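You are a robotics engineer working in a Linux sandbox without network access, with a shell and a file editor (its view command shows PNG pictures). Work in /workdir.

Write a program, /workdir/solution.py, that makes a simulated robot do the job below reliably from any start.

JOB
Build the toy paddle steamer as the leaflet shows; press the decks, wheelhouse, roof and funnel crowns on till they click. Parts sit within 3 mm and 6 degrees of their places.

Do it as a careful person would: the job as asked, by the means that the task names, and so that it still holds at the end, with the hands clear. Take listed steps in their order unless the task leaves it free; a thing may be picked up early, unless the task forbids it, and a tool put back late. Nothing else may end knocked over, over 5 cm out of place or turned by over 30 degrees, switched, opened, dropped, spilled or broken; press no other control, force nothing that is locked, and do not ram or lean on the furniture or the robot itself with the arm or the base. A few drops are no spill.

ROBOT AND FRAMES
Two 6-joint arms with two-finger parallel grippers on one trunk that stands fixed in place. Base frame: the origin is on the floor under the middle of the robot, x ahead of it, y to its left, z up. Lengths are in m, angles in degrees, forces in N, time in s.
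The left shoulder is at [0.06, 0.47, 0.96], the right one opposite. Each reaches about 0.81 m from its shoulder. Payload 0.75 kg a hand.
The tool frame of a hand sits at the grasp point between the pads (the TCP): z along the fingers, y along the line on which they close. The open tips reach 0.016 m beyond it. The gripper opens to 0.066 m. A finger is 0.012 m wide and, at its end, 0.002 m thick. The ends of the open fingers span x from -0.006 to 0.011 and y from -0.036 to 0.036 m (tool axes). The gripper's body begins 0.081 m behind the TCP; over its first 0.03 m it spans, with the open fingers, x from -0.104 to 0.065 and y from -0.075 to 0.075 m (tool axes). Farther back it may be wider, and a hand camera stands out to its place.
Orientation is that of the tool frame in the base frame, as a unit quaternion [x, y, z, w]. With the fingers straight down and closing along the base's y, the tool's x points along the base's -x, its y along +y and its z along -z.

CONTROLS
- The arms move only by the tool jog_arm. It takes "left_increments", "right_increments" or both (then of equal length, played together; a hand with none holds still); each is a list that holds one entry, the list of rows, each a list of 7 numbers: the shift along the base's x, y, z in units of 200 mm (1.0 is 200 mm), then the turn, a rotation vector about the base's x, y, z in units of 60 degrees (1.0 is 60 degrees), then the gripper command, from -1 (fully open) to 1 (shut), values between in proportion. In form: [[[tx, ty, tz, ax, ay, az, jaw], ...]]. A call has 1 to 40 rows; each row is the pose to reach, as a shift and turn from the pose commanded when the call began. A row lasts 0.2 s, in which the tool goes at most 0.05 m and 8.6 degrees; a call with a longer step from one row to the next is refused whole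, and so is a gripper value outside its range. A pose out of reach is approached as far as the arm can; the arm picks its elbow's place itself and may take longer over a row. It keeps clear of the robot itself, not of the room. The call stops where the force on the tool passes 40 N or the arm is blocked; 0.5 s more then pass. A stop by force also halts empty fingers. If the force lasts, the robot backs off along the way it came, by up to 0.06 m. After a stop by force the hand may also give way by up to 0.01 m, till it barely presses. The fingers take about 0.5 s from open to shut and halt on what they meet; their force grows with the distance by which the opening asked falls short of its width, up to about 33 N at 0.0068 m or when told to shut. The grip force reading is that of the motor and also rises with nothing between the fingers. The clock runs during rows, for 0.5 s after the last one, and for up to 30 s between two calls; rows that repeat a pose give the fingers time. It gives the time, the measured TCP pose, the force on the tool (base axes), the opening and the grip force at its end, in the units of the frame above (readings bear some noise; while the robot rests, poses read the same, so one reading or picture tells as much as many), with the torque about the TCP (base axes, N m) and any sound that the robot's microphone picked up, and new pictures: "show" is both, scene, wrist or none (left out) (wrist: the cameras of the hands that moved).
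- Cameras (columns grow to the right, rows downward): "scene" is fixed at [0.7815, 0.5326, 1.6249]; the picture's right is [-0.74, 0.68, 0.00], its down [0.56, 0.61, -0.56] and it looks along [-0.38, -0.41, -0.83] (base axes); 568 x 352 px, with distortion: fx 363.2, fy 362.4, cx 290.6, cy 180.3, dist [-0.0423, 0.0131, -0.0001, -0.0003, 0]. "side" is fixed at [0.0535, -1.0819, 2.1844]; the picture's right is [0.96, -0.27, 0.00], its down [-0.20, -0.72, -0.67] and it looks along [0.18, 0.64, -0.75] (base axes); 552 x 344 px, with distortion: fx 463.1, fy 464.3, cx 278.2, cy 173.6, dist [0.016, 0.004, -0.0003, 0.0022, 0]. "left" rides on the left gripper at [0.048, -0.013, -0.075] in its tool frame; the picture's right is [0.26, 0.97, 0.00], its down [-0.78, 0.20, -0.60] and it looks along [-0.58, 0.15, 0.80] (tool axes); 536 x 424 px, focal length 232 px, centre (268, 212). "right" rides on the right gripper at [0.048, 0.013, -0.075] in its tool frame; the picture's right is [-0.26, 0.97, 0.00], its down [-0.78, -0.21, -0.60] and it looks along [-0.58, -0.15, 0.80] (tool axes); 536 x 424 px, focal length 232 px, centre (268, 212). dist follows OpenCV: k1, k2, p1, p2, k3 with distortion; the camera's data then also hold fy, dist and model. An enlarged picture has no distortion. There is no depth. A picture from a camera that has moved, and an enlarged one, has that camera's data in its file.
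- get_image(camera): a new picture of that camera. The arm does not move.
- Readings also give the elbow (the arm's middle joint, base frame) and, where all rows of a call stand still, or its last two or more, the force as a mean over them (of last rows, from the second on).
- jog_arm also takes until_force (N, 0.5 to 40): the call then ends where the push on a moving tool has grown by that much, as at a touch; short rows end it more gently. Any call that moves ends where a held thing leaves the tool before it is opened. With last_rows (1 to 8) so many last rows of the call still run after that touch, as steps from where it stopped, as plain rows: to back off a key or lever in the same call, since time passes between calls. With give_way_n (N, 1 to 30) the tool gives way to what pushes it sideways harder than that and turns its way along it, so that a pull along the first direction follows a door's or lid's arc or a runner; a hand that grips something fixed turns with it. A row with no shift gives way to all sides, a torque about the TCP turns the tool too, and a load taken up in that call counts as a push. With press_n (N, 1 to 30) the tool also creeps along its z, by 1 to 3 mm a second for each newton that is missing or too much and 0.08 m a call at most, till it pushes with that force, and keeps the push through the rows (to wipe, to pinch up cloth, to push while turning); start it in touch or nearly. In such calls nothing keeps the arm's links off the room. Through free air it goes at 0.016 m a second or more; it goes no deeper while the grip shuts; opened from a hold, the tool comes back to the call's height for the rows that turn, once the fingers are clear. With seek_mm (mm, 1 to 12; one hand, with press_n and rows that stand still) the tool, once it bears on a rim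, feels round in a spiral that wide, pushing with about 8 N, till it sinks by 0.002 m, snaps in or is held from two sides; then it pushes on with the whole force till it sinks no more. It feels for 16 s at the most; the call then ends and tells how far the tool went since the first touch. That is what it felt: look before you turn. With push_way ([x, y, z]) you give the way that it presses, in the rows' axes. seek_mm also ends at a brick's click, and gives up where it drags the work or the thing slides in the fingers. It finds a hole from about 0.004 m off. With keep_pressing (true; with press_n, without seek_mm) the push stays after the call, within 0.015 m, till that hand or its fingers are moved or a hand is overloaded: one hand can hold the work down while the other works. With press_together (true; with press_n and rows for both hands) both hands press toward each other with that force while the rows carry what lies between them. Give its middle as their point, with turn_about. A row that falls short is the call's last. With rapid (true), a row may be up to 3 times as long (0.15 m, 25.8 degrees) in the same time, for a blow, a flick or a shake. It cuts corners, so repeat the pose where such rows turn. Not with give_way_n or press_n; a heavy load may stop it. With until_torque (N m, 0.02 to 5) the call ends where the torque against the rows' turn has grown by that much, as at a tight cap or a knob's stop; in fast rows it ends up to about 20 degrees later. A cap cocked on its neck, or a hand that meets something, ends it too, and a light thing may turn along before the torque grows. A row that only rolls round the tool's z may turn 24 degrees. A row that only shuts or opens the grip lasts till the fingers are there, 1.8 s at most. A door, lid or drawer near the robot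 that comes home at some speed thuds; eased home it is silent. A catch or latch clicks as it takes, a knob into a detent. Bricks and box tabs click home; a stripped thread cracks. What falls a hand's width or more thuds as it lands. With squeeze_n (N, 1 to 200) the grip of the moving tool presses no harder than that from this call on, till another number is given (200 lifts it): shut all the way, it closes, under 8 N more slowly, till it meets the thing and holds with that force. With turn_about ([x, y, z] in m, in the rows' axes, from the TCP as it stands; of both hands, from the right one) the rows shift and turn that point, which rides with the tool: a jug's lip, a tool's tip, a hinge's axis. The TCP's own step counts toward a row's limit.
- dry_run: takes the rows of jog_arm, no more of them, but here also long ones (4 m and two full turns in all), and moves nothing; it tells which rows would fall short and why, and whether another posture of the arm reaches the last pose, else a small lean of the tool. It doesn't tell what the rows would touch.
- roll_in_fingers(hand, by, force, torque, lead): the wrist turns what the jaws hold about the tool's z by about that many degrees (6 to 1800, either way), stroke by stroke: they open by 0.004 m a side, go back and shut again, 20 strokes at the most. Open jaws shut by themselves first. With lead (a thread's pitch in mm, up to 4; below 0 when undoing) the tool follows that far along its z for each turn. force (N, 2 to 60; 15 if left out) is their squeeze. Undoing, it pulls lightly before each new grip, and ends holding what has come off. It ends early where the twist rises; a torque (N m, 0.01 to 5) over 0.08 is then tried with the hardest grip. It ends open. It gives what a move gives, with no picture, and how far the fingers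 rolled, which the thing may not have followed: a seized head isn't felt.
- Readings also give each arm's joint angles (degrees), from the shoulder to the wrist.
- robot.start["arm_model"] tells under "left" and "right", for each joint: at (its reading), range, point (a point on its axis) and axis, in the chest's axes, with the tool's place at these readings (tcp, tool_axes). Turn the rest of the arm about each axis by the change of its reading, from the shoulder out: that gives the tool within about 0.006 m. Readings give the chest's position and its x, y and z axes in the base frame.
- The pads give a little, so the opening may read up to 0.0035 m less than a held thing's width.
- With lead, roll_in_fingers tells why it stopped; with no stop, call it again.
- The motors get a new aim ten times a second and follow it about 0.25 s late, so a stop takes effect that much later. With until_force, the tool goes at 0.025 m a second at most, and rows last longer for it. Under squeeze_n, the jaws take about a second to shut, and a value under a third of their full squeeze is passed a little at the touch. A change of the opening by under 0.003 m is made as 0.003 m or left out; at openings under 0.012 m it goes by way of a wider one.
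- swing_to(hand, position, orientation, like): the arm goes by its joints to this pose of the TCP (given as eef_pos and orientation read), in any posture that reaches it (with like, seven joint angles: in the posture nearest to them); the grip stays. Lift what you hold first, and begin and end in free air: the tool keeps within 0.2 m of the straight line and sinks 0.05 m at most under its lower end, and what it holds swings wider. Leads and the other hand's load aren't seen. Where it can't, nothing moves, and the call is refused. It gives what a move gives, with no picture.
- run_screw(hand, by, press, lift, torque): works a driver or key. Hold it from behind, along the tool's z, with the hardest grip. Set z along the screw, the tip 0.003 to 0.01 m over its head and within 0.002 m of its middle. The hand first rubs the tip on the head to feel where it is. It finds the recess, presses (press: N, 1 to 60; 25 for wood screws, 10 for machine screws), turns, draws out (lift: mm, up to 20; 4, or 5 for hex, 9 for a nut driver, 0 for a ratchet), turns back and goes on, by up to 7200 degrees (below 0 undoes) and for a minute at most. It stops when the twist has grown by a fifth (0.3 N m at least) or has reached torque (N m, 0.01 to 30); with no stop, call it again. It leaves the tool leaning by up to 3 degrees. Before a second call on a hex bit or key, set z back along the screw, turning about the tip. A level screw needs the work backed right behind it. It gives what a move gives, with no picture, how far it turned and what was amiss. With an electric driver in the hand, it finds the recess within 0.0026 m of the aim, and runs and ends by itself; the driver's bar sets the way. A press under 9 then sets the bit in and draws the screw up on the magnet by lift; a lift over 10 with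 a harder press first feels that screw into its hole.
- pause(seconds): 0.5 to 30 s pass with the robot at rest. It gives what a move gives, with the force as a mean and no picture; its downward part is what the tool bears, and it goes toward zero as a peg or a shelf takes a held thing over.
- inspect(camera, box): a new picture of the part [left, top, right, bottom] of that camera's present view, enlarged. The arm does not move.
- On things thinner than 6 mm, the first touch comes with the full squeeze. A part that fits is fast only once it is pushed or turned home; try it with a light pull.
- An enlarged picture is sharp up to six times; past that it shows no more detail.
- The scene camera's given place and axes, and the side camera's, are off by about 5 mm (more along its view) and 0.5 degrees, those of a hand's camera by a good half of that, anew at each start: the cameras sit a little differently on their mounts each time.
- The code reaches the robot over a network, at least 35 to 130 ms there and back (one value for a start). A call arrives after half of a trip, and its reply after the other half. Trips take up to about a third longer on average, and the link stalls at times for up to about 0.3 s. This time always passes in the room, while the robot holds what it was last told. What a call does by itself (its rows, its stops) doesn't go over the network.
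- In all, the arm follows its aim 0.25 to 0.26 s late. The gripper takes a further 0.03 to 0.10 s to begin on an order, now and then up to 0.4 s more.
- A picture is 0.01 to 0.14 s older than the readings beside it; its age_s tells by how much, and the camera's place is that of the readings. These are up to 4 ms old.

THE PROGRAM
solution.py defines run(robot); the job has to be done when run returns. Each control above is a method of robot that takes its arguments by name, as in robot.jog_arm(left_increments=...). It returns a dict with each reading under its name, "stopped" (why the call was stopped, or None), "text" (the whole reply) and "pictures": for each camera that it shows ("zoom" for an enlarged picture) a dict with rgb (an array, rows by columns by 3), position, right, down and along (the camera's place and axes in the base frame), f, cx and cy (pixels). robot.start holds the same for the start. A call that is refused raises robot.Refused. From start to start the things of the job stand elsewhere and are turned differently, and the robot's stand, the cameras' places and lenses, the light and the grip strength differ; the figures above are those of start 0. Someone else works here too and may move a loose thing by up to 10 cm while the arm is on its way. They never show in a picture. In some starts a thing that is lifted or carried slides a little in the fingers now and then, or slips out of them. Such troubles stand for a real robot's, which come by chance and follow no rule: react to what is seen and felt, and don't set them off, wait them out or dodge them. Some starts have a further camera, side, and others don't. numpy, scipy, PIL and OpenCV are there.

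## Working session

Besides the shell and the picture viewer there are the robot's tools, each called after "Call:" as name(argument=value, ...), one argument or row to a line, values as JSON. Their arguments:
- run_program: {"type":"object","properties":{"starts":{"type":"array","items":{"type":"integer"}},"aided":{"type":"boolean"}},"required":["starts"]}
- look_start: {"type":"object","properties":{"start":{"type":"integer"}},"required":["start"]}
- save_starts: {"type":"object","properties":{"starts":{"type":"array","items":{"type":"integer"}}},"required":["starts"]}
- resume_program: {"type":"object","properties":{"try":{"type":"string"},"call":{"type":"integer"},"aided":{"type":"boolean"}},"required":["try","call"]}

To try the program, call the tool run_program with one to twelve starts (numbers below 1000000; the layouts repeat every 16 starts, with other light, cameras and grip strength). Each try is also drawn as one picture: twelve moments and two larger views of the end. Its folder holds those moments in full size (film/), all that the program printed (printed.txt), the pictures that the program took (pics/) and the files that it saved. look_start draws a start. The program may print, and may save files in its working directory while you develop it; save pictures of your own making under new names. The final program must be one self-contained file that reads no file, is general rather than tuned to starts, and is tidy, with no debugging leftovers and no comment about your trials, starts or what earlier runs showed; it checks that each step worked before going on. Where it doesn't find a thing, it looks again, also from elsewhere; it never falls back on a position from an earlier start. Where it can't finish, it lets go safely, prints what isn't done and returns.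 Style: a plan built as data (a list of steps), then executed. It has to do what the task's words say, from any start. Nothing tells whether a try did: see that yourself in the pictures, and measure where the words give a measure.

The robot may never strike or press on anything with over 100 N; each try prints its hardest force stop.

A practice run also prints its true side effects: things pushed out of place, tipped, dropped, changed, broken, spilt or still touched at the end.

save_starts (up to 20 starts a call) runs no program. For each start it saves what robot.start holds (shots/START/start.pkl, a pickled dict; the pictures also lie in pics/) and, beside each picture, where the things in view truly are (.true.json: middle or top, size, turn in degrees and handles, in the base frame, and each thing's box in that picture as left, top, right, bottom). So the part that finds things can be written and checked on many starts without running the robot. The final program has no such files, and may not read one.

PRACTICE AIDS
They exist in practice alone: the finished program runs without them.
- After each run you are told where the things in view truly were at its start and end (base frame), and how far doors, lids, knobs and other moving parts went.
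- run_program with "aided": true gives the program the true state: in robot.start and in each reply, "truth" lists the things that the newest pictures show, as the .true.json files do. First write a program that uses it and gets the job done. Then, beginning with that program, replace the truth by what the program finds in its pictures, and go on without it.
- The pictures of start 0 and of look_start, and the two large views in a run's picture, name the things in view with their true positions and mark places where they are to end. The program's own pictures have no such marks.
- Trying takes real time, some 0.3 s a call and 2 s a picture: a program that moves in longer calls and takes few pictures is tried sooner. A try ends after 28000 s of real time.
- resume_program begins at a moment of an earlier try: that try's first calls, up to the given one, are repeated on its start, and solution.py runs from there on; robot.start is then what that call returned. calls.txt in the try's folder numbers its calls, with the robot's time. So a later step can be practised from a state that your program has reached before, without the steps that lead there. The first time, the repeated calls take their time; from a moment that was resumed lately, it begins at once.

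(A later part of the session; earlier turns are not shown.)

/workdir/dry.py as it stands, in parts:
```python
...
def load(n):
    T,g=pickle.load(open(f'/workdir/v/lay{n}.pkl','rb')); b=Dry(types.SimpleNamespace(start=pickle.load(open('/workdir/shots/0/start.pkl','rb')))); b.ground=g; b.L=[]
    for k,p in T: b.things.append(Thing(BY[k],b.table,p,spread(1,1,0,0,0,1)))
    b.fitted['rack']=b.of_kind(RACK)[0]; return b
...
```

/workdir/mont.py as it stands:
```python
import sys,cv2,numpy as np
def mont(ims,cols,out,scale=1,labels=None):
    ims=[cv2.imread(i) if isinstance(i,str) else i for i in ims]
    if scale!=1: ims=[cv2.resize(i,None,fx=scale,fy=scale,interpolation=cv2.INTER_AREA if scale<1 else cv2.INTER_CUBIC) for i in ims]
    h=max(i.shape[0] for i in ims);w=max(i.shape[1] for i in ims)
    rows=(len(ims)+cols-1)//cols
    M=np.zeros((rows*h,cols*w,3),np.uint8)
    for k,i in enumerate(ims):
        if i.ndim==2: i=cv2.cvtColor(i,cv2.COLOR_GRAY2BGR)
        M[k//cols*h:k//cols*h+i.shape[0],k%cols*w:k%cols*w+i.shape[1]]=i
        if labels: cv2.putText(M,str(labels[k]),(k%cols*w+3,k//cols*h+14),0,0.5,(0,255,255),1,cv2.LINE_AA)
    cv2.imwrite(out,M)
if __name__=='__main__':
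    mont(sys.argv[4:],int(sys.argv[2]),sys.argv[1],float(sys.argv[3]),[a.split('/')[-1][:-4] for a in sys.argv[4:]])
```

```bash
cd /workdir && cat src/g2_search.py x2.py; cat sol.sh sm.sh lg.sh ims.py ed.py
```

```text
from g_bench import *


# ---------------------------------------------------------------- searching by colour

LIGHT = {'white', 'pale', 'steel', 'striped'}
ALIKE = {'white': LIGHT, 'pale': LIGHT | {'grey'}, 'steel': LIGHT | {'grey'}, 'striped': LIGHT | {'orange'},
         'grey': LIGHT | {'grey', 'black'}, 'brown': {'brown', 'orange', 'red'}, 'yellow': {'yellow', 'orange'},
         'cream': {'cream', 'yellow'}, 'dusk': set(COLOURS), 'black': set(COLOURS) - {'white', 'cream'}}


@functools.cache
def silhouette(kind, direction):
    """Points on a part and just beside it as seen along a direction, their colours and their weights."""
    shape, sight = kind.shape, unit(np.array(direction, float))
    across = np.linalg.svd(sight[None])[2][1:]
    flat = (shape.corners - shape.middle) @ across.T
    step = math.sqrt(ConvexHull(flat).volume / 300)
    margin = max(1, 2.5 * MM / step)
    (u0, v0), (u1, v1) = flat.min(0) - (margin + 1.4) * step, flat.max(0) + (margin + 1.4) * step
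    grid = np.moveaxis(np.mgrid[u0:u1:step, v0:v1:step], 0, -1)
    rays = unit(grid @ across + 50 * sight)
    depth, _, colour, _ = cast([(shape, frame(50 * sight - shape.middle))], rays.reshape(-1, 3))
    depth, colour = depth.reshape(grid.shape[:2]), colour.reshape(grid.shape[:2])
    gap, nearest = ndimage.distance_transform_edt(np.isinf(depth), return_indices=True)
    points = rays * depth[tuple(nearest)][..., None] + shape.middle - 50 * sight
    inside, beside = np.flatnonzero(gap == 0), np.flatnonzero((gap > margin) & (gap <= margin + 1))
    random = np.random.default_rng(0)
    inside, beside = random.permutation(inside)[:110], random.permutation(beside)[:50]
    weights = np.where(colour.ravel()[inside] == 'dusk', 0.4, 1)
    return (np.insert(points.reshape(-1, 3)[np.r_[inside, beside]], 3, 1, 1).T.astype(np.float32),
            np.array([kind.palette.index(name) for name in colour.ravel()[np.r_[inside, beside]]]),
            np.r_[weights / weights.sum(), np.full(len(beside), 1 / len(beside))])


class Clues:
    """What a view says for and against a part's colours at each pixel, known things aside."""

    def __init__(self, view, kind, things):
        self.view, self.kind, self.camera = view, kind, view.camera
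        covers = view.covers(things)
        covered = np.any(list(covers.values()), 0)
        self.votes = np.zeros((len(kind.palette), *view.size[::-1] + 2), np.float32)
        strictness = 1 if kind.colour in ('white', 'pale', 'steel', 'grey', 'black') else 0.4
        wooden = likeness('table', view.hsv)
        against = (0.2 + 0.6 * wooden * (view.hsv[..., 2] > 0.45)) * ~covered
        self.votes[0, 1:-1, 1:-1] = 0.5 * strictness * (wooden - 1) * ~covered
        for index, colour in enumerate(kind.palette[1:], 1):
            like = view.map_of(colour)
            for other in covers.keys() & ALIKE.get(colour, {colour}):
                like[covers[other] > 0] = 0
            self.votes[index, 1:-1, 1:-1] = like - (1 - like) * against
            self.votes[0, 1:-1, 1:-1] = np.minimum(self.votes[0, 1:-1, 1:-1], -1.6 * strictness * like * (colour == kind.colour))

    def score(self, poses):
        """How well (-1 to 1) the view bears out each of these poses."""
        poses = inverse(self.camera) @ poses
        middles = poses[:, :3, :3] @ self.kind.shape.middle + poses[:, :3, 3]
        rows = np.flatnonzero(self.view.shows(self.view.project(middles), -100))
        directions = np.rint(4 * np.einsum('ni,nij->nj', unit(middles), poses[:, :3, :3]))[rows].astype(int)
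        keys, scores = directions @ (81, 9, 1), np.zeros(len(poses))
        lens = np.c_[np.eye(3, 2) * self.view.focal, [*self.view.centre + 1.5, 1]]
        projections = (lens @ poses[:, :3]).swapaxes(0, 1).astype(np.float32)
        for key, first in zip(*np.unique(keys, return_index=True)):
            points, colours, weights = silhouette(self.kind, tuple(directions[first]))
            chosen = rows[keys == key]
            across, down, ahead = projections[:, chosen] @ points
            columns, lines = (across / ahead).astype(int), (down / ahead).astype(int)
            places = np.ravel_multi_index((colours, lines, columns), self.votes.shape, mode='clip')
            scores[chosen] = self.votes.take(places) @ weights
        return np.maximum(scores, scores / 4)

    def proposals(self, rotations, spots):
        """The few poses about these spots on the table that this view favours most."""
        shape, eye, floor = self.kind.shape, self.camera[:3, 3], spots[0, 2]
        spots = spots + Z * shape.middle[2]
        pixels = self.view.project(carry(inverse(self.camera), spots))
        shown = self.view.shows(pixels, 0)
        window = round(1.3 * shape.girth * self.view.focal / (eye[2] - floor))
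        density = cv2.blur(self.votes[1, 1:-1, 1:-1].clip(0), (window, window))
        spots = spots[shown][density[tuple(np.rint(pixels[shown]).astype(int).T[::-1])] > 0.1]
        heights = floor - ((shape.corners - shape.middle) @ rotations[:, 2].T).min(0)
        middles = eye + (spots - eye)[:, None] * ((heights - eye[2]) / (spots[:, 2:] - eye[2]))[..., None]
        poses = frame(middles - rotations @ shape.middle, rotations).reshape(-1, 4, 4)
        return leaders(shape, poses, self.score(poses), 8)


def leaders(shape, poses, scores, count):
    """The best poses with a positive score, no two of them at one place."""
    middles, chosen = poses[:, :3, :3] @ shape.middle + poses[:, :3, 3], []
    while len(chosen) < count and (scores > 0).any():
        chosen.append(scores.argmax())
        scores = np.where(length(middles - middles[chosen[-1]]) < 0.7 * shape.radius, 0, scores)
    return poses[chosen]


@functools.cache
def attitudes(kind, ups):
    """The rotations that point one of these directions of a part upward, look-alikes left out."""
    step = np.clip(5 * MM / kind.shape.radius, 10 * DEG, 20 * DEG)
    kept = np.zeros((0, 3, 3))
    for up, yaw in itertools.product(ups, np.arange(0, math.tau, step)):
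        rotation = turn(Z * yaw) @ Rotation.align_vectors([Z], [up])[0].as_matrix()
        if not (np.einsum('aij,bij->ab', kept, rotation @ kind.turns[:, :3, :3]) > 1 + 2 * math.cos(0.6 * step)).any():
            kept = np.concatenate([kept, rotation[None]])
    return kept


def polish(clues, pose, deviations):
    """Climb from a pose to the one that all views together favour."""
    middle, random = clues[0].kind.shape.middle, np.random.default_rng(0)
    for scale in (1, 1, 0.7, 0.5, 0.35, 0.25):
        twists = random.standard_normal((120, 6)) * np.sqrt(np.diag(deviations)) * scale
        rotations = Rotation.from_rotvec(twists[:, 3:]).as_matrix() @ pose[:3, :3]
        poses = frame(carry(pose, middle) + twists[:, :3] - rotations @ middle, rotations)
        best = np.argsort(-sum(clue.score(poses) for clue in clues))[:5]
        pose = nudged(pose @ frame(middle), twists[best].mean(0)) @ frame(-middle)
    return pose


def merits(clues, poses):
    """How well the two best views bear out each pose, less what any view holds against it."""
    scores = np.sort([clue.score(poses) for clue in clues], 0)
    return scores[-2:].mean(0) + scores.clip(max=0).sum(0) / 2


def search(clues, ground, floor, ups, lifts):
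    """Poses at which the views seem to show a part, with their merits, the best first."""
    kind, poses, loose = clues[0].kind, [np.zeros((0, 4, 4))], len(ups) > 1
    pitch, margin = 2 * MM + kind.shape.girth / 7, max(2 * kind.shape.girth - 50 * MM, (4 + 20 * loose) * MM)
    spots = np.mgrid[0.15:0.8:pitch, -0.72:0.62:pitch, :1].reshape(3, -1).T + Z * floor
    spots = spots[ground.inland(spots) > -margin - 15 * MM]
    for clue in clues:
        for pose in clue.proposals(attitudes(kind, ups), spots):
            toward = clue.camera[:3, 3] - carry(pose, kind.shape.middle)
            poses.append(shifted(pose, np.outer(lifts, toward / toward[2]) * MM))
    poses = np.concatenate(poses)
    poses, found = poses[ground.inland(carry_all(poses, kind.shape.middle[None])[:, 0]) > -margin], []
    deviations = spread(2.5, 2.5, 2 * (len(lifts) > 1), 12 * loose, 12 * loose, 12 if loose else 6)
    for pose in leaders(kind.shape, poses, merits(clues, poses), 8):
        pose = polish([clue for clue in clues if clue.score(pose[None])[0] > 0], pose, deviations)
        found.append((merits(clues, pose[None])[0], pose))
    return sorted(found, key=lambda pair: -pair[0])


def adopt(bench, clues, pose, covariance, least):
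    """Take a found part among the known things, provided that its edges fit in the best views.

    A part that has a front is tried both ways round.
    """
    belief, kind = bench.belief, clues[0].kind
    before = best = None, belief.mean, belief.covariance
    scores = np.array([clue.score(pose[None])[0] for clue in clues])
    for yaw in (0, 180) if kind in (MAIN_DECK, UPPER_DECK) else (0,):
        _, belief.mean, belief.covariance = before
        thing = Thing(kind, bench.table, inverse(bench.table.pose) @ pose @ at(yaw=yaw), covariance)
        fits = (bench.measure(clues[index].view, thing) for index in np.argsort(-scores) if scores[index])
        qualities = list(itertools.islice((quality for quality in fits if quality is not None), 8))
        bench.note('adopt', kind.name, yaw, 'least %.2f' % least, np.round(qualities, 2), thing.pose[:3, 3].round(3), thing.pose[2, :3].round(2))  # DEV
        if qualities and np.mean(qualities[:3]) > least:
            least, best = np.mean(qualities[:3]), (thing, belief.mean, belief.covariance)
    thing, belief.mean, belief.covariance = best
    if thing:
        bench.things.append(thing)
    return thing


class Ground:
    """Where the table is bare or bears known things, as seen in some views.

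    What lies behind that top is taken for leaflet stands.
    """
    CELL = 4 * MM
    GRID = np.moveaxis(np.mgrid[0:1:CELL, -0.8:0.8:CELL, :1][..., 0], 0, -1)

    def __init__(self, views, things, floor):
        grid, wood, total = self.GRID + Z * floor, 0, 0.004
        for view in views:
            points = carry(inverse(view.camera), grid)
            seen = ~np.any(list(view.covers(things).values()), 0)
            layers = np.stack([seen, seen * likeness('table', view.hsv) * (view.hsv[..., 2] > 0.35)], -1)
            layers = cv2.remap(layers.astype(np.float32), view.project(points).astype(np.float32), None, cv2.INTER_LINEAR)
            weight = (points[..., 2] > 0.01) * unit(view.camera[:3, 3] - grid)[..., 2] ** 4
            total, wood = total + weight * layers[..., 0], wood + weight * layers[..., 1]
        top = (wood > 0.6 * total) | self.under(thing.corners for thing in things)
        labels = ndimage.label(ndimage.binary_opening(ndimage.binary_closing(top, iterations=2), iterations=4))[0]
        top = labels == 1 + np.bincount(labels.ravel())[1:].argmax()
        top = ndimage.binary_fill_holes(top | ndimage.binary_closing(top, np.ones((3, 3)), 10))
        self.depth = (ndimage.distance_transform_edt(top) - ndimage.distance_transform_edt(~top)) * self.CELL
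        nearest = ndimage.distance_transform_edt(~top, return_indices=True)[1]
        rows, columns = np.indices(top.shape)
        self.behind = np.where(rows - nearest[0] > abs(columns - nearest[1]), -self.depth, 0).astype(np.float32)

    def under(self, outlines):
        """The cells beneath any of these sets of corners."""
        mask = np.zeros(self.GRID.shape[:2], np.uint8)
        for corners in outlines:
            cv2.fillConvexPoly(mask, cv2.convexHull(np.stack(self.cells(corners)[::-1], -1)), 1)
        return mask > 0

    def inland(self, points):
        """How far within the table's free top these points lie."""
        return self.depth[self.cells(points)]

    def cells(self, points):
        cells = np.rint((points[..., :2] - self.GRID[0, 0, :2]) / self.CELL).astype(np.int32)
        return tuple(np.moveaxis(np.clip(cells, 0, np.int32(self.GRID.shape[:2]) - 1), -1, 0))
"""Logging harness round the real program."""
import os; os.environ['OPENBLAS_NUM_THREADS']='1'
import sys,time,pickle; sys.path[:0]=['/workdir','/workdir/src']
from j_work import *
import j_work,pshapes
from rec import Rec,records
cv2.setNumThreads(1)
np.set_printoptions(suppress=True,linewidth=200,precision=3)
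U=np.repeat([MM,DEG],3)
def tilt(T): return angle_between(T[:3,2],-Z)/DEG
class Logged(Builder):
    def __init__(s,robot):
        s.fits=[]; s.words=[]; s.t0=time.time(); super().__init__(robot)
    def note(s,*a): print(f'[{s.robot.n} {s.robot.t:.0f}s]',*a,file=open('log.txt','a'))
    def noted_fit(s,view,t,fit):
        if fit:
            d=twist_between(t.seen_from(view.arm.camera)[0],fit.pose)/U
            s.fits.append((fit.outline,fit.pose)); s.words.append(f'{t.kind.name} {fit.quality:.2f} d{length(d[:3]):.1f}/{length(d[3:]):.1f}')
    def photograph(s,*a): s.fits=[]; s.words=[]; dump(s,f's/{s.robot.n+1}.pkl'); return super().photograph(*a)
    def looked(s,view):
        os.makedirs('o',exist_ok=True); cv2.imwrite(f'o/{s.robot.n}.jpg',pshapes.draw(view,s.fits)); s.note('  look','; '.join(s.words))
    def state(s,arm,tag,miss):
        r=arm.reply; h=arm.side
        s.note('  '+tag,miss.round(1),'F',r[h+'_contact_force'],{k:v for k,v in r.items() if not k.startswith(('left_','right_','chest','left joints','right joints')) and k not in('t','text','pictures','truth') and v} or '')
    def noted_leg(s,l):
        if hasattr(s.robot,'n'): dump(s,f's/L{s.robot.n}.pkl')
        T=l.thing.pose@l.reach; E=s.fitted[l.step.onto].pose@l.step.seat@inverse(l.twin)@l.grasp
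        s.note('LEG',l.thing.kind.name,'->',l.step.name,l.arm.side,'cost %.1f tilt %.0f/%.0f skew %.0f'%(l.cost,tilt(T),tilt(E),length(twist_between(l.reach,l.grasp)[3:])/DEG),'pinch',(carry(l.grasp,PINCH)/MM).round(0),'spare',((np.array(l.gaps)-l.width)/MM).round(),T[:2,3].round(2),E[:2,3].round(2),'real %.0f'%(time.time()-s.t0))
import c_parts
CONST=[k for k in vars(c_parts).values() if isinstance(k,Kind)]+PLAN+list(SHAPES.values())+RACK_SEATS
def dump(b,path):
    class P(pickle.Pickler):
        def persistent_id(s,o):
            if o is b.robot: return 'robot'
            if o is b.ground and o is not None: return 'ground'
            if o is b.fits: return 'list'
            if isinstance(o,(Kind,Step,Shape)): return next((i for i,c in enumerate(CONST) if c is o),None)
    d=os.path.dirname(path); os.makedirs(d,exist_ok=True)
    if getattr(dump,'g',0) is not b.ground: pickle.dump(b.ground,open(d+'/ground.pkl','wb')); dump.g=b.ground
    P(open(path,'wb')).dump(b)
def undump(path,robot):
    class Q(pickle.Unpickler):
        def persistent_load(s,i): return robot if i=='robot' else [] if i=='list' else pickle.load(open(os.path.dirname(path)+'/ground.pkl','rb')) if i=='ground' else CONST[i]
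    return Q(open(path,'rb')).load()
def run(robot): j_work.run(Rec(robot),Logged)
def resume(robot,folder,n):
    r=Rec(robot); r.start=next(records(f'/workdir/runs/{folder}/rec.pkl'))[2]; r.n=n; b=undump(f'/workdir/runs/{folder}/s/L{n}.pkl',r)
    b.take_stock=lambda:None; b.t0=time.time()
    if 'hull' in b.fitted: b.site_hull=lambda:None
    j_work.run(r,lambda r:b)
class Play:
    """Gives back recorded replies."""
    class End(Exception): pass
    def __init__(s,folder): s.it=records(f'/workdir/runs/{folder}/rec.pkl'); s.start=next(s.it)[2]; s.n=0; s.t=0
    def __getattr__(s,name):
        def call(**kw):
            r=next(s.it,None)
            if not r or r[0]!=name: raise Play.End(s.n)
            s.n+=1; s.t=r[2].get('t',s.t); return r[2]
        return call
#!/bin/bash
# sol.sh            -> whole run ; sol.sh FOLDER N -> resume from snapshot
if [ -z "$1" ]; then printf "import sys; sys.path.insert(0,'/workdir')\nfrom x2 import run\n" > /workdir/solution.py
else printf "import sys; sys.path.insert(0,'/workdir')\nimport x2\ndef run(robot): x2.resume(robot,'$1',$2)\n" > /workdir/solution.py; fi
#!/bin/bash
# sm.sh RUN : summary of a run's logs
for d in /workdir/runs/$1*; do echo "== $(basename $d) legs $(grep -c LEG $d/log.txt) mouths $(grep -c mouth $d/log.txt) snaps $(grep -c snap $d/log.txt) $(tail -1 $d/log.txt | cut -c1-90)"; grep -E "MISHAP|stock \['|hunt|GONE|CHECK" $d/log.txt | cut -c1-130 | head -${2:-12}; done
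#!/bin/bash
# lg.sh RUN from to [grep -v pattern]
awk -v a=$2 -v b=$3 '{n=substr($1,2)+0; if(n>=a&&n<=b) print}' /workdir/runs/$1*/log.txt | grep -vE "${4:-^$}" | sed -E 's/^\[([0-9]+) [0-9]+s\]/\1/; s/ +/ /g' | cut -c1-150
import sys,glob,cv2; from mont import mont
d=glob.glob(f'/workdir/runs/{sys.argv[1]}*')[-1] if sys.argv[1]!='rp' else '/workdir/rp'; N=sys.argv[2:]
mont([cv2.resize(cv2.imread(f'{d}/o/{n}.jpg'),(536,424),interpolation=cv2.INTER_AREA) for n in N],min(3,len(N)) if len(N)!=4 else 2,'/workdir/v/a.png',1,N)
def sub(f,a,b):
    f='/workdir/src/'+f if '/' not in f else f
    s=open(f).read(); assert s.count(a)==1,(f,s.count(a),a); open(f,'w').write(s.replace(a,b,1))
def between(f,a,z,b):
    f='/workdir/src/'+f if '/' not in f else f
    s=open(f).read(); i=s.index(a); j=s.index(z,i+1) if z else len(s); open(f,'w').write(s[:i]+b+s[j:])
```

```bash
cd /workdir && ./lg.sh 031_start24 640 720 approach; python ims.py 031_start24 454 657 659 661 694 838; du -sh runs/*; df -h /workdir | tail -1
```

```text
640 push 22 [ 0.9 1.3 0. -0. -0.3 0.1] F [1.3, 1.0, 17.6] {'heard': 'snap'}
641 push 3 [ 0.8 1.4 0.2 0.1 -0.2 -0. ] F [0.6, 1.5, 4.5] 
644 look hull 0.74 d0.5/0.3; wheelhouse 0.87 d0.9/0.3
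644 PLACED wheelhouse wheelhouse q 0.87 [ 0.3 0.1 0.9 -0.2 -0. 0. ]
644 LEG crown -> aft crown right cost 5.6 tilt 0/0 skew 0 pinch [0. 0. 5.] spare [16. 16.] [ 0.55 -0.48] [ 0.44 -0.07] real 871
646 look crown 0.81 d1.0/0.3
648 look crown 0.78 d0.3/0.0
652 look crown 0.79 d0.2/0.1
653 grip 25.0 26.0
655 look crown 0.73 d0.2/2.2
655 inhand [ 0.8 -0.7 0. 1.4 1.5 0. ]
657 JUMP hull 0.64>0.55
657 look hull 0.64 d4.3/0.8; crown 0.58 d0.4/0.7
659 JUMP hull 0.74>0.54
659 look hull 0.74 d8.0/0.8; crown 0.69 d0.3/0.3
661 look hull 0.47 d0.1/0.0; crown 0.67 d0.0/0.1
666 mouth [-0.5 0. 8.9 -0.1 0.2 -0. ]
667 down 4.2 [ 0.6 -0.4 6.9 -0.3 0.3 -0.1] F [-0.9, -0.9, 6.1] 
668 push 8 [ 0.6 -0.4 7. -0.3 0.3 -0.1] F [2.2, 2.5, 6.9] 
669 push 13 [ 0.6 -0.5 6.7 -0.4 0.3 -0.1] F [2.4, 2.5, 11.9] 
670 down 0.0 [ 0.5 -0.6 6.8 -0.3 0.3 -0.1] F [-3.5, -3.5, 8.5] 
671 push 8 [ 0.4 -0.7 6.8 -0.3 0.3 -0.1] F [1.2, 1.2, 8.4] 
672 push 13 [ 0.7 -0.6 6.7 -0.3 0.2 -0.1] F [2.1, 0.4, 10.2] 
675 look hull 0.50 d0.1/0.0; crown 0.68 d0.1/0.1
680 look crown 0.69 d0.0/0.0
685 mouth [-0.1 0.2 9.1 0. -0.1 0.3]
686 down 4.2 [ 0.6 -1.5 6.9 -0.4 0.1 -0.3] F [1.7, 1.4, 6.9] 
687 push 8 [ 0.6 -1.5 6.9 -0.4 0.1 -0.3] F [1.3, 1.9, 7.8] 
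688 push 13 [ 0.7 -1.2 6.8 -0.4 0. -0.3] F [0.9, 1.4, 9.2] 
691 look hull 0.44 d0.1/0.0; crown 0.69 d0.0/0.1
694 JUMP hull 0.53>0.23
694 look hull 0.53 d6.3/1.8; crown 0.71 d0.0/0.1
699 mouth [ 0.2 0.9 8.7 0.3 -0. -0.1]
700 down 4.2 [ 0.7 -0.8 6.9 -0.5 0.2 -0.1] F [-1.8, -1.8, 8.0] 
701 push 8 [ 0.7 -0.7 6.9 -0.5 0.2 -0.1] F [1.0, 1.5, 8.1] 
702 push 13 [ 0.7 -1.2 6.8 -0.9 0.1 -0.1] F [0.3, -0.9, 11.8] 
705 JUMP hull 0.71>0.50
705 look hull 0.71 d3.7/1.6; crown 0.71 d0.0/0.2
707 look crown 0.71 d0.0/0.0
712 mouth [ 0.2 0.3 8. 0.2 -0. 0.2]
713 down 4.2 [-0.1 -2. 7.2 -0.5 0.1 0.2] F [1.9, 3.1, 7.9] 
714 push 8 [-0.1 -1.9 7.2 -0.5 0.1 0.1] F [0.1, 1.8, 7.1] 
715 push 13 [ 0.4 -2.1 7. -0.5 -0.1 0.1] F [0.2, 0.3, 8.7] 
716 MISHAP the crown does not go in
719 look crown 0.73 d0.0/0.3
147M	runs/008_start7
56M	runs/016_start0
55M	runs/016_start1
57M	runs/016_start2
55M	runs/016_start3
56M	runs/016_start4
53M	runs/016_start5
55M	runs/016_start6
56M	runs/016_start7
57M	runs/017_start10
56M	runs/017_start11
54M	runs/017_start12
53M	runs/017_start13
55M	runs/017_start14
56M	runs/017_start15
57M	runs/017_start8
54M	runs/017_start9
81M	runs/028_start23
13M	runs/029_start23
216M	runs/030_start23
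129M	runs/030_start24
639M	runs/031_start23
454M	runs/031_start24
/dev/vda        252G  4.1G   78G   5% /
```

View /workdir/v/a.png

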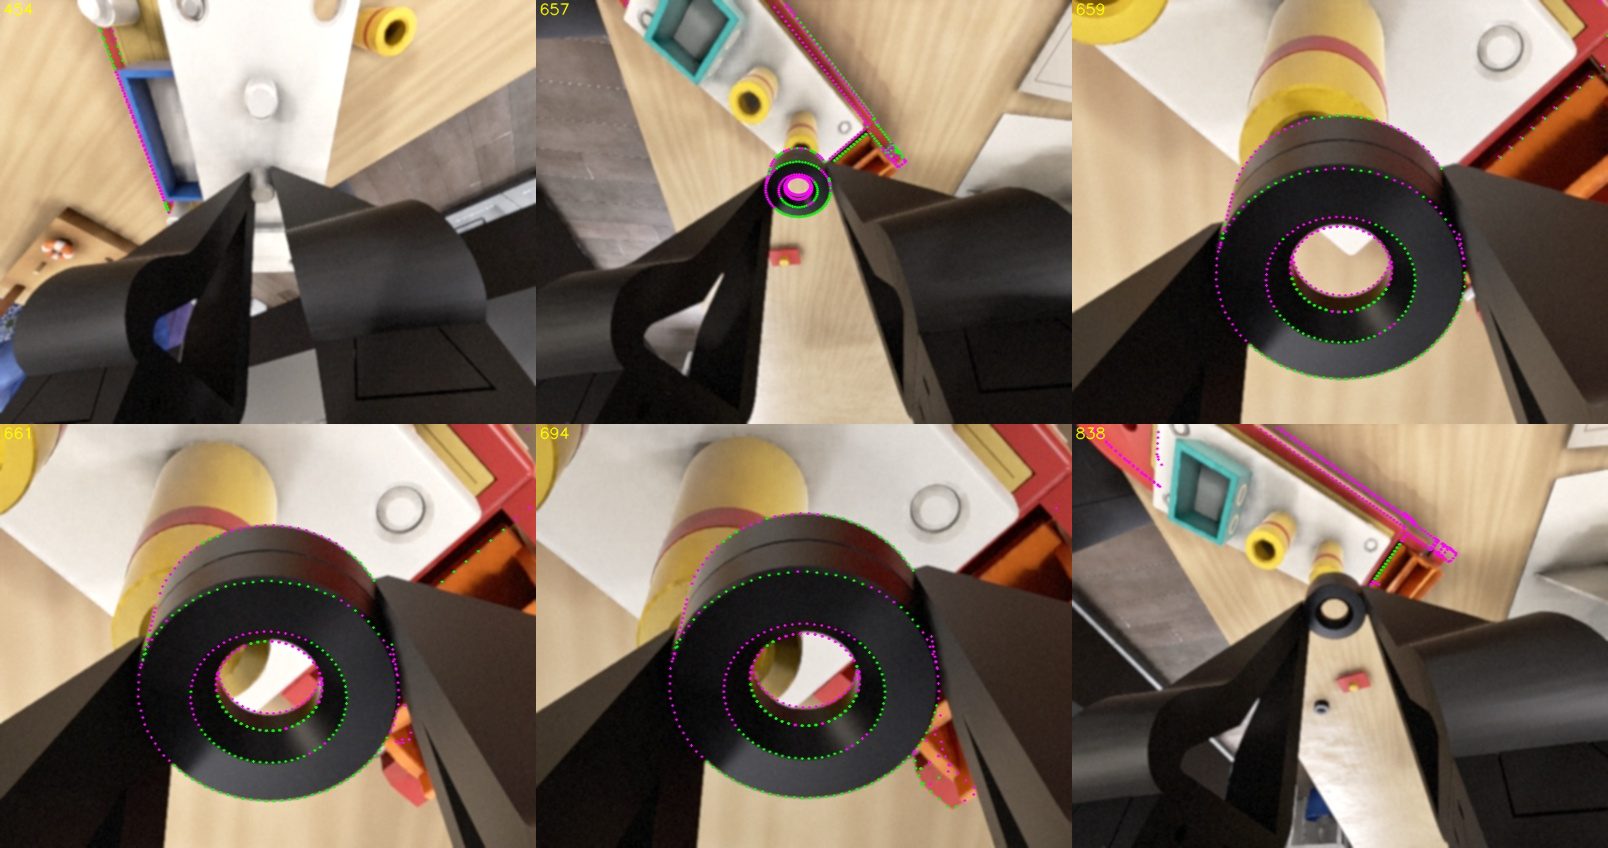

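```bash
cd /workdir && for d in runs/016_* runs/031_*; do echo $d $(stat -c '%w' $d | cut -c12-19) $(ls $d | tr '\n' ' ') $(stat -c '%w %y' $d/*.pkl | head -1 | awk '{print substr($2,1,8), substr($5,1,8)}'); done; cat dry.py; cat rec.py; free -m
```

```text
runs/016_start0 23:52:08 calls.txt film film.png log.pkl pics printed.txt solution.py 23:52:39 23:52:39
runs/016_start1 23:52:24 calls.txt film film.png log.pkl pics printed.txt solution.py 23:52:58 23:52:58
runs/016_start2 23:52:23 calls.txt film film.png log.pkl pics printed.txt solution.py 23:52:54 23:52:54
runs/016_start3 23:52:08 calls.txt film film.png log.pkl pics printed.txt solution.py 23:52:42 23:52:42
runs/016_start4 23:52:23 calls.txt film film.png log.pkl pics printed.txt solution.py 23:52:53 23:52:53
runs/016_start5 23:52:23 calls.txt film film.png log.pkl pics printed.txt solution.py 23:52:57 23:52:57
runs/016_start6 23:52:09 calls.txt film film.png log.pkl pics printed.txt solution.py 23:52:42 23:52:42
runs/016_start7 23:52:09 calls.txt film film.png log.pkl pics printed.txt solution.py 23:52:40 23:52:41
runs/031_start23 01:57:43 calls.txt film film.png log.txt o pics printed.txt rec.pkl s solution.py 01:57:44 02:23:41
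runs/031_start24 01:57:42 calls.txt film film.png log.txt o pics printed.txt rec.pkl s solution.py 01:57:43 02:24:00
"""Plan a whole build offline, teleporting the parts."""
from x2 import *
import types,c_parts
from lay import drawlay,BY
from mont import mont
class Dry(Logged):
    def note(s,*a):
        if V: print(*a)
    def pick(s,l): s.L.append(l)
    def place(s,l): l.thing.put(s.fitted[l.step.onto],l.step.seat,SEATED)
def load(n):
    T,g=pickle.load(open(f'/workdir/v/lay{n}.pkl','rb')); b=Dry(types.SimpleNamespace(start=pickle.load(open('/workdir/shots/0/start.pkl','rb')))); b.ground=g; b.L=[]
    for k,p in T: b.things.append(Thing(BY[k],b.table,p,spread(1,1,0,0,0,1)))
    b.fitted['rack']=b.of_kind(RACK)[0]; return b
V='-v' in sys.argv
if __name__=='__main__':
  for n in [int(a) for a in sys.argv[1:] if a!='-v']:
    b=load(n); bad=[]
    try:
        b.site_hull()
        for st in PLAN:
            try:
                if st.kind not in b.missing or st.kind is PILLAR and 'forward star' not in st.name: b.perform(st)
            except Defeat as e:
                bad.append(st.name); t=[t for t in b.loose if t.kind is st.kind][0]; t.put(b.fitted[st.onto],st.seat,SEATED); b.fitted[st.name]=t
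    except Defeat as e: bad.append(str(e))
    print(n,'%.0fs'%(time.time()-b.t0),len(b.L),'legs FAIL' if bad else 'legs',bad or '',' '.join('%s%s:%s%.0f/%.0f'%(l.thing.kind.name.split()[0][:4],'>'*(l.step.name in('table','rack')),l.arm.side[0],l.cost,tilt(l.step.seat@inverse(l.twin)@l.grasp)) for l in b.L if l.cost>12 or l.step.name in('table','rack','hull')),flush=True)
    cv2.imwrite(f'v/dry{n}.png',drawlay(load(n),[(HULL.shape,b.site)]+[(l.thing.shape,l.step.seat) for l in b.L if l.step.name=='table']))
"""Recording wrapper for development."""
import pickle
class Rec:
    def __init__(s,robot):
        s.r=robot; s.start=robot.start; s.Refused=robot.Refused; s.f=open('rec.pkl','wb'); s.n=0; s.truth=robot.start.get('truth'); s.t=0
        pickle.dump(('start',{},dict(robot.start)),s.f)
    def __getattr__(s,name):
        def call(**kw):
            out=getattr(s.r,name)(**kw); s.n+=1; s.t=out.get('t',s.t)
            if out.get('truth'): s.truth=out['truth']
            pickle.dump((name,kw,dict(out)),s.f); s.f.flush(); return out
        return call
def records(path):
    f=open(path,'rb')
    while True:
        try: yield pickle.load(f)
        except EOFError: return
               total        used        free      shared  buff/cache   available
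Mem:            3984         357        2864          13         995        3627
Swap:              0           0           0
```

```bash
cd /workdir && grep -E "LEG" runs/031_start24/log.txt | cut -c1-150; tail -3 runs/031_start24/calls.txt
```

```text
[66 40s] LEG paddle wheel -> table right cost 7.2 tilt 8/8 skew 0 pinch [4. 9. 0.] spare [16. 16.] [ 0.4  -0.07] [ 0.42 -0.51] real 69
[92 94s] LEG ballast -> table right cost 8.3 tilt 5/5 skew 0 pinch [0. 0. 7.] spare [16. 16.] [0.34 0.05] [ 0.53 -0.61] real 117
[115 124s] LEG hull -> hull right cost 6.0 tilt 5/5 skew 0 pinch [ 10. -31.  19.] spare [16. 16.] [ 0.48 -0.09] [ 0.41 -0.02] real 146
[139 152s] LEG motor -> motor right cost 7.9 tilt 5/5 skew 0 pinch [ 0.  0. 12.] spare [16. 10.] [ 0.37 -0.22] [ 0.45 -0.08] real 174
[171 193s] LEG ballast -> ballast right cost 10.6 tilt 0/0 skew 0 pinch [ 0.  0. 11.] spare [16. 16.] [ 0.53 -0.61] [ 0.38 -0.03] real 217
[198 222s] LEG main deck -> main deck left cost 9.7 tilt 15/15 skew 0 pinch [-3.  0. 12.] spare [16. 10.] [0.54 0.23] [ 0.41 -0.05] real 247
[236 266s] LEG paddle wheel -> paddle wheel right cost 7.4 tilt 2/2 skew 0 pinch [12.  5. -0.] spare [16. 16.] [ 0.41 -0.51] [ 0.5  -0.12] real 297
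[268 304s] LEG saloon -> saloon left cost 8.8 tilt 15/15 skew 0 pinch [ 0.  0. 13.] spare [ 6. 16.] [0.46 0.29] [ 0.41 -0.04] real 338
[304 344s] LEG pillar -> aft port pillar right cost 6.5 tilt 15/15 skew 0 pinch [ 0.  0. 23.] spare [16. 16.] [0.3 0.1] [ 0.44 -0.1 ] real 380
[336 379s] LEG pillar -> aft starboard pillar right cost 7.2 tilt 15/15 skew 0 pinch [-0. -0. 23.] spare [16. 16.] [0.38 0.08] [ 0.46 -0.07] real 418
[370 413s] LEG pillar -> forward port pillar left cost 5.6 tilt 5/5 skew 0 pinch [ 0.  0. 23.] spare [16. 16.] [0.47 0.12] [ 0.35 -0.02] real 454
[402 447s] LEG pillar -> forward starboard pillar left cost 5.7 tilt 5/5 skew 0 pinch [ 0. -0. 17.] spare [16. 16.] [0.33 0.32] [0.37 0.01] real 494
[436 480s] LEG upper deck -> upper deck right cost 5.5 tilt 5/5 skew 0 pinch [-3.  0. 11.] spare [16. 16.] [ 0.56 -0.33] [ 0.41 -0.04] real 539
[477 534s] LEG upper deck -> upper deck right cost 5.5 tilt 5/5 skew 0 pinch [-3.  0. 11.] spare [16. 16.] [ 0.56 -0.33] [ 0.41 -0.04] real 591
[533 596s] LEG funnel -> aft funnel right cost 5.2 tilt 5/5 skew 0 pinch [ 0. -0. 30.] spare [16. 16.] [ 0.38 -0.16] [ 0.44 -0.07] real 692
[568 638s] LEG funnel -> forward funnel right cost 5.3 tilt 5/5 skew 0 pinch [-0.  0. 30.] spare [16. 16.] [ 0.44 -0.38] [ 0.41 -0.05] real 744
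[612 690s] LEG wheelhouse -> wheelhouse right cost 5.4 tilt 5/5 skew 0 pinch [ 0.  0. 12.] spare [16. 16.] [ 0.5  -0.33] [ 0.38 -0.02] real 821
[644 726s] LEG crown -> aft crown right cost 5.6 tilt 0/0 skew 0 pinch [0. 0. 5.] spare [16. 16.] [ 0.55 -0.48] [ 0.44 -0.07] real 871
[742 828s] LEG crown -> aft crown right cost 5.6 tilt 0/0 skew 0 pinch [0. 0. 5.] spare [16. 16.] [ 0.55 -0.48] [ 0.44 -0.07] real 1020
[825 916s] LEG crown -> aft crown right cost 5.6 tilt 0/0 skew 0 pinch [0. 0. 5.] spare [16. 16.] [ 0.55 -0.48] [ 0.44 -0.07] real 1144
[860 961s] LEG crown -> aft crown right cost 5.6 tilt 0/0 skew 0 pinch [0. 0. 5.] spare [16. 16.] [ 0.55 -0.48] [ 0.44 -0.07] real 1195
[894 1003s] LEG crown -> forward crown right cost 5.8 tilt 5/5 skew 0 pinch [0. 0. 5.] spare [16. 16.] [ 0.37 -0.34] [ 0.41 -0.05] real 1255
[925 1038s] LEG roof -> roof right cost 5.3 tilt 5/5 skew 0 pinch [ 0.  0. 13.] spare [16. 16.] [ 0.43 -0.28] [ 0.38 -0.02] real 1301
[960 1083s] LEG mast -> mast left cost 5.2 tilt 5/5 skew 0 pinch [-0.  0. 58.] spare [16. 16.] [0.41 0.29] [0.33 0.01] real 1362
[993 1123s] LEG life ring -> life ring left cost 5.6 tilt 5/5 skew 0 pinch [-0. -0.  5.] spare [16. 16.] [0.41 0.16] [0.31 0.03] real 1409
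[1040 1167s] LEG life ring -> life ring left cost 5.6 tilt 5/5 skew 0 pinch [-0. -0.  5.] spare [16. 16.] [0.41 0.16] [0.31 0.03] real 1451
[1071 1199s] LEG flag -> table left cost 15.5 tilt 25/25 skew 0 pinch [ 0. -0. 10.] spare [16. 16.] [0.58 0.07] [0.51 0.23] real 1502
[1095 1226s] LEG flag -> flag left cost 5.3 tilt 5/5 skew 0 pinch [ 0. -0. 10.] spare [16. 16.] [0.51 0.22] [0.33 0.01] real 1526
1126 1260.1 s jog_arm
1127 1260.1 s inspect
1128 1263.9 s jog_arm
```

```bash
cd /workdir && ./lg.sh 031_start24 1095 1128; grep -n "LEG flag" runs/031_start23/log.txt | cut -c1-150
```

```text
1095 look flag 0.90 d0.4/0.3
1095 PLACED table flag q 0.90 [ 0.1 0.3 0. 0. 0. -0.3]
1095 LEG flag -> flag left cost 5.3 tilt 5/5 skew 0 pinch [ 0. -0. 10.] spare [16. 16.] [0.51 0.22] [0.33 0.01] real 1526
1097 look flag 0.81 d1.3/0.1
1098 approach 15 2 [-0.1 0.6 1.3]
1099 look flag 0.81 d0.3/0.1
1101 approach 0 2 [-1.6 0.8 1.2]
1102 approach 0 0.7 [ 1.4 -1.2 1.1]
1103 approach 0 0 [ 1.5 -0.9 1.2]
1104 approach 0 0 [ 0.2 0.4 -0.6]
1105 look flag 0.74 d0.2/0.1
1106 grip 11.799999999999999 12.8
1108 look flag 0.75 d1.4/0.6
1108 inhand [ 0.5 -0.6 -0.3 0.2 -0.4 -0. ]
1110 look hull 0.61 d0.6/0.1; flag 0.64 d0.6/0.7
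1111 approach 29 2 [1.2 0.1 3.7]
1112 look hull 0.63 d0.5/0.2; flag 0.71 d0.1/1.0
1113 approach 23 2 [-0. -0.5 2. ]
1114 look hull 0.67 d0.2/0.0; flag 0.74 d0.1/0.4
1115 approach 20 2 [-0.1 0. 2.1]
1116 approach 20 0.7 [-0. -0.5 0.7]
1116 mouth [-0.3 0.4 20.2 -0.1 -0. 0. ]
1117 down 15.6 [ 0.3 -0. 15. 0.3 0.1 -0.2] F [0.0, -0.8, 1.2] 
1118 down 11.7 [-0.8 -0.5 10.7 0.1 0.2 -0.1] F [-0.4, 0.8, -0.4] 
1119 down 7.8 [-0.5 -0.4 7.8 0.1 0.6 -0.1] F [0.8, 0.2, 0.5] 
1120 down 3.9 [-0.4 0.5 4.9 0.2 0.2 -0.1] F [-1.0, 2.1, 0.8] 
1121 down 0.0 [-0. -0.1 -0.4 0.2 0.3 0. ] F [-0.2, 0.6, 0.9] 
1122 push 8 [-0.7 -0.1 -0.5 0.1 0.5 0. ] F [0.9, -1.0, 9.1] 
1123 push 15 [-0.4 -0.4 -0.5 0.2 0.7 0. ] F [0.7, -1.0, 14.8] 
1124 push 3 [-0.7 -0.1 -0.5 0.3 0.8 0.1] F [1.3, -2.0, 5.5] 
1127 JUMP flag 0.82>0.64
1127 look hull 0.74 d1.3/0.5; flag 0.82 d0.7/11.3
1127 PLACED flag flag q 0.82 [ -0. 0.1 0.7 0.3 0.4 -11.3]
712:[810 879s] LEG flag -> flag left cost 14.6 tilt 9/10 skew 0 pinch [ 0. -0. 10.] spare [6. 6.] [0.3  0.38] [ 0.3  -0.07] real 1101
729:[838 907s] LEG flag -> flag left cost 10.6 tilt 11/10 skew 0 pinch [0. 0. 8.] spare [6. 6.] [0.3  0.39] [ 0.3  -0.07] real 1131
744:[863 932s] LEG flag -> table left cost 20.0 tilt 1/0 skew 0 pinch [ 0.  0. 11.] spare [16. 16.] [0.29 0.39] [0.48 0.38] real 1163
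749:[877 954s] LEG flag -> flag left cost 15.8 tilt 8/10 skew 0 pinch [ 0.  0. 11.] spare [6. 6.] [0.3  0.39] [ 0.3  -0.07] real 1181
764:[902 983s] LEG flag -> flag left cost 12.5 tilt 14/10 skew 0 pinch [0. 0. 8.] spare [6. 6.] [0.29 0.39] [ 0.31 -0.07] real 1212
769:[916 1004s] LEG flag -> flag left cost 10.6 tilt 14/10 skew 0 pinch [ 0. -0. 10.] spare [6. 6.] [0.3  0.39] [ 0.3  -0.07] real 1230
784:[941 1030s] LEG flag -> flag left cost 10.9 tilt 13/10 skew 0 pinch [ 0. -0. 10.] spare [6. 6.] [0.29 0.4 ] [ 0.31 -0.07] real 1255
799:[966 1065s] LEG flag -> flag left cost 11.0 tilt 16/10 skew 0 pinch [ 0. -0. 10.] spare [6. 6.] [0.29 0.4 ] [ 0.31 -0.07] real 1284
811:[990 1094s] LEG flag -> flag left cost 10.8 tilt 19/10 skew 0 pinch [0. 0. 8.] spare [6. 6.] [0.29 0.4 ] [ 0.31 -0.07] real 1313
```

```bash
cd /workdir && ./lg.sh 031_start24 139 172; ./lg.sh 031_start24 304 336
```

```text
139 look hull 0.56 d2.2/0.8
139 PLACED hull hull q 0.56 [ 1.1 1.2 0. 0. -0. 0.8]
139 LEG motor -> motor right cost 7.9 tilt 5/5 skew 0 pinch [ 0. 0. 12.] spare [16. 10.] [ 0.37 -0.22] [ 0.45 -0.08] real 174
141 look motor 0.98 d0.9/0.1
142 approach 15 2 [-0.6 -1.2 0.6]
143 look motor 0.96 d0.3/0.1
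145 approach 0 2 [-0.2 0.1 1.9]
146 approach 0 0.7 [-0.5 -0.3 0.3]
147 look motor 1.00 d0.2/0.1
148 grip 20.9 22.0
150 look motor 0.89 d0.3/0.4
150 inhand [ 0.1 0.2 0.2 -0.4 0. 0. ]
152 look hull 0.65 d0.5/0.1; motor 0.77 d0.2/0.2
153 approach 19 2 [-0.1 0.1 1.7]
154 look hull 0.69 d0.2/0.1; motor 0.95 d0.2/0.3
155 approach 13 2 [0.6 0.4 2.9]
156 approach 13 0.7 [-1.2 -0.8 -2.6]
157 approach 13 0 [ 0.6 -0.5 0.6]
158 look hull 0.72 d0.2/0.1; motor 0.92 d0.0/0.1
159 approach 10 2 [ 1.3 -0.2 3.2]
160 approach 10 0.7 [ 1.1 -0.6 1.3]
161 approach 10 0 [ 0.1 -0. 0.8]
161 mouth [-0.1 -0.1 10.3 -0.2 0.1 -0.2]
162 down 6.3 [ 0. -0.5 6.5 -0. 0.1 0. ] F [-2.2, -3.6, -0.1] 
163 down 3.2 [-0.1 -1. 4. -0.3 0.1 0. ] F [2.2, 1.1, 1.8] 
164 down 0.0 [-0.1 -1.1 2.6 -0.3 0.1 0.1] F [0.0, -0.2, 3.1] 
165 push 8 [-0.3 -1.5 1.7 -0.3 0.2 0.1] F [1.3, 0.5, 2.6] 
166 push 8 [-0.3 -1.5 1.7 -0.3 0.2 0.1] F [1.2, 1.7, 2.0] 
167 push 15 [-0.1 -0.6 0.2 -0.2 0.1 0.1] F [0.7, 1.7, 11.0] 
168 push 3 [-0.3 -0.1 0.6 -0.1 0.3 0.1] F [-1.5, -1.0, -0.1] 
171 look hull 0.74 d0.2/0.1; motor 0.99 d1.3/0.3
171 PLACED motor motor q 0.99 [ 0.3 -0.1 1.2 0. -0.2 0.2]
171 LEG ballast -> ballast right cost 10.6 tilt 0/0 skew 0 pinch [ 0. 0. 11.] spare [16. 16.] [ 0.53 -0.61] [ 0.38 -0.03] real 217
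304 look hull 0.78 d0.4/0.2; saloon 0.73 d0.5/0.1
304 PLACED saloon saloon q 0.73 [ 0.3 -0.2 0.3 -0.1 -0.1 0. ]
304 LEG pillar -> aft port pillar right cost 6.5 tilt 15/15 skew 0 pinch [ 0. 0. 23.] spare [16. 16.] [0.3 0.1] [ 0.44 -0.1 ] real 380
307 look pillar 0.98 d0.7/0.2
308 approach 24 2 [ 0.2 -0. 1.3]
309 look pillar 0.93 d0.4/0.2
311 approach 0 2 [-0.2 -0.4 2.2]
312 approach 0 0.7 [0.9 1.1 1.3]
313 approach 0 0 [-0.6 -2.4 -2.8]
314 approach 0 0 [ 0.3 -0.5 -0.4]
315 look pillar 0.89 d0.2/0.3
316 grip 10.7 12.2
318 look pillar 0.76 d0.5/0.8
318 inhand [-0.5 -0.4 0. 0.2 -0.8 -0.2]
320 look hull 0.75 d1.3/0.1; pillar 0.65 d0.2/0.1
321 approach 18 2 [-0.3 1. 2.1]
322 look hull 0.78 d0.7/0.2; pillar 0.66 d0.2/0.2
323 approach 12 2 [-0.8 0.6 2.4]
324 approach 12 0.7 [0.4 0.6 1.5]
325 look hull 0.79 d0.3/0.0; pillar 0.64 d0.0/0.1
326 approach 9 2 [-0.8 -0.3 0.9]
327 approach 9 0.7 [ 0.4 -0.3 0.3]
327 mouth [-0.5 -0. 9.1 -0. 0.2 -0.2]
328 down 5.9 [-0.5 0.4 6.4 -0. 0.2 -0.3] F [0.6, 0.9, 1.7] 
329 down 2.9 [-0.7 -0.2 5.4 -0.2 -0.1 -0.3] F [-4.2, -3.3, 4.8] 
330 down 0.0 [-0.3 -0.5 1.4 -0.2 -0.1 0.3] F [-2.2, -1.9, 1.3] 
331 push 8 [-0.9 -0.8 0.4 -0.3 0.1 0.3] F [2.6, 2.9, 7.6] 
332 push 15 [-0.9 -0.7 0.3 -0.5 0.1 0.2] F [3.0, 2.6, 10.6] 
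333 push 3 [-1. -0.5 0.4 -0.3 0. 0.2] F [0.1, 0.0, 5.6] 
336 look hull 0.69 d0.7/0.2; pillar 0.85 d0.9/0.4
336 PLACED aft port pillar pillar q 0.85 [-0.6 0.3 0.3 0.1 0.4 0. ]
336 LEG pillar -> aft starboard pillar right cost 7.2 tilt 15/15 skew 0 pinch [-0. -0. 23.] spare [16. 16.] [0.38 0.08] [ 0.46 -0.07] real 418
```

```bash
cd /workdir && cat sv.py; cat > t11.py <<'E'
from x2 import *
D=pickle.load(open('v/sv.pkl','rb'))
print(D.keys())
def show(key,a,b):
    L=[r for r in D[key] if a<=r['i']<=b]
    for p,r in zip(L,L[1:]):
        print(r['i'],int(bool(r['gw'])),'dc',((r['c']-p['c'])/DEG).round(2),'dq',((r['q']-p['q'])/DEG).round(2),'lead',((r['c']-r['q']+sag(r['q']))/DEG).round(2))
k=[k for k in D if '24' in k[0] and k[1]=='right'][0]
show(k,307,314); print(); show(k,152,161); print()
k=[k for k in D if '24' in k[0] and k[1]=='left'][0]
show(k,1096,1104)
E
python t11.py
```

```text
from x2 import *
def extract(folder,h):
    T=lambda r:frame(np.array(r[h+'_eef_pos'])-SHOULDERS[h],Rotation.from_quat(r[h+'_orientation']).as_matrix()); out=[]
    for i,(n,kw,r) in enumerate(records(f'runs/{folder}/rec.pkl')):
        if n=='start': q=joints_for(T(r)); C=forward(q-sag(q))[0]; t=0
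        if h+'_increments' in kw:
            if r['stopped']: break
            rows=np.array(kw[h+'_increments'][0]); P=np.array([nudged(C,x[:6]*np.repeat([.2,60*DEG],3)) for x in rows]); C=P[-1]
            out.append(dict(i=i,gw='give_way_n' in kw,c=joints_for(P),q=joints_for(T(r)),F=r[h+'_contact_force'],t=r['t'],keys=[k for k in r if 'give' in k or 'gave' in k or 'reach' in k]))
    return out
if __name__=='__main__':
    D={(f,h):extract(f,h) for f in('031_start23','031_start24') for h in SHOULDERS}; pickle.dump(D,open('v/sv.pkl','wb'))
    for d in D['031_start23','left']:
        if 810<d['i']<819 or 135<d['i']<160: print(d['i'],int(d['gw']),len(d['c']),((d['c'][-1]-p['c'][-1])/DEG).round(2),((d['q']-p['q'])/DEG).round(2),((d['c'][-1]-d['q']+sag(d['q']))/DEG).round(2),d['keys'])
        p=d
dict_keys([('031_start23', 'left'), ('031_start23', 'right'), ('031_start24', 'left'), ('031_start24', 'right')])Traceback (most recent call last):
  File "/workdir/t11.py", line 9, in <module>
    show(k,307,314); print(); show(k,152,161); print()
    ~~~~^^^^^^^^^^^
  File "/workdir/t11.py", line 7, in show
    print(r['i'],int(bool(r['gw'])),'dc',((r['c']-p['c'])/DEG).round(2),'dq',((r['q']-p['q'])/DEG).round(2),'lead',((r['c']-r['q']+sag(r['q']))/DEG).round(2))
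                                           ~~~~~~^~~~~~~
ValueError: operands could not be broadcast together with shapes (2,6) (3,6) 
```

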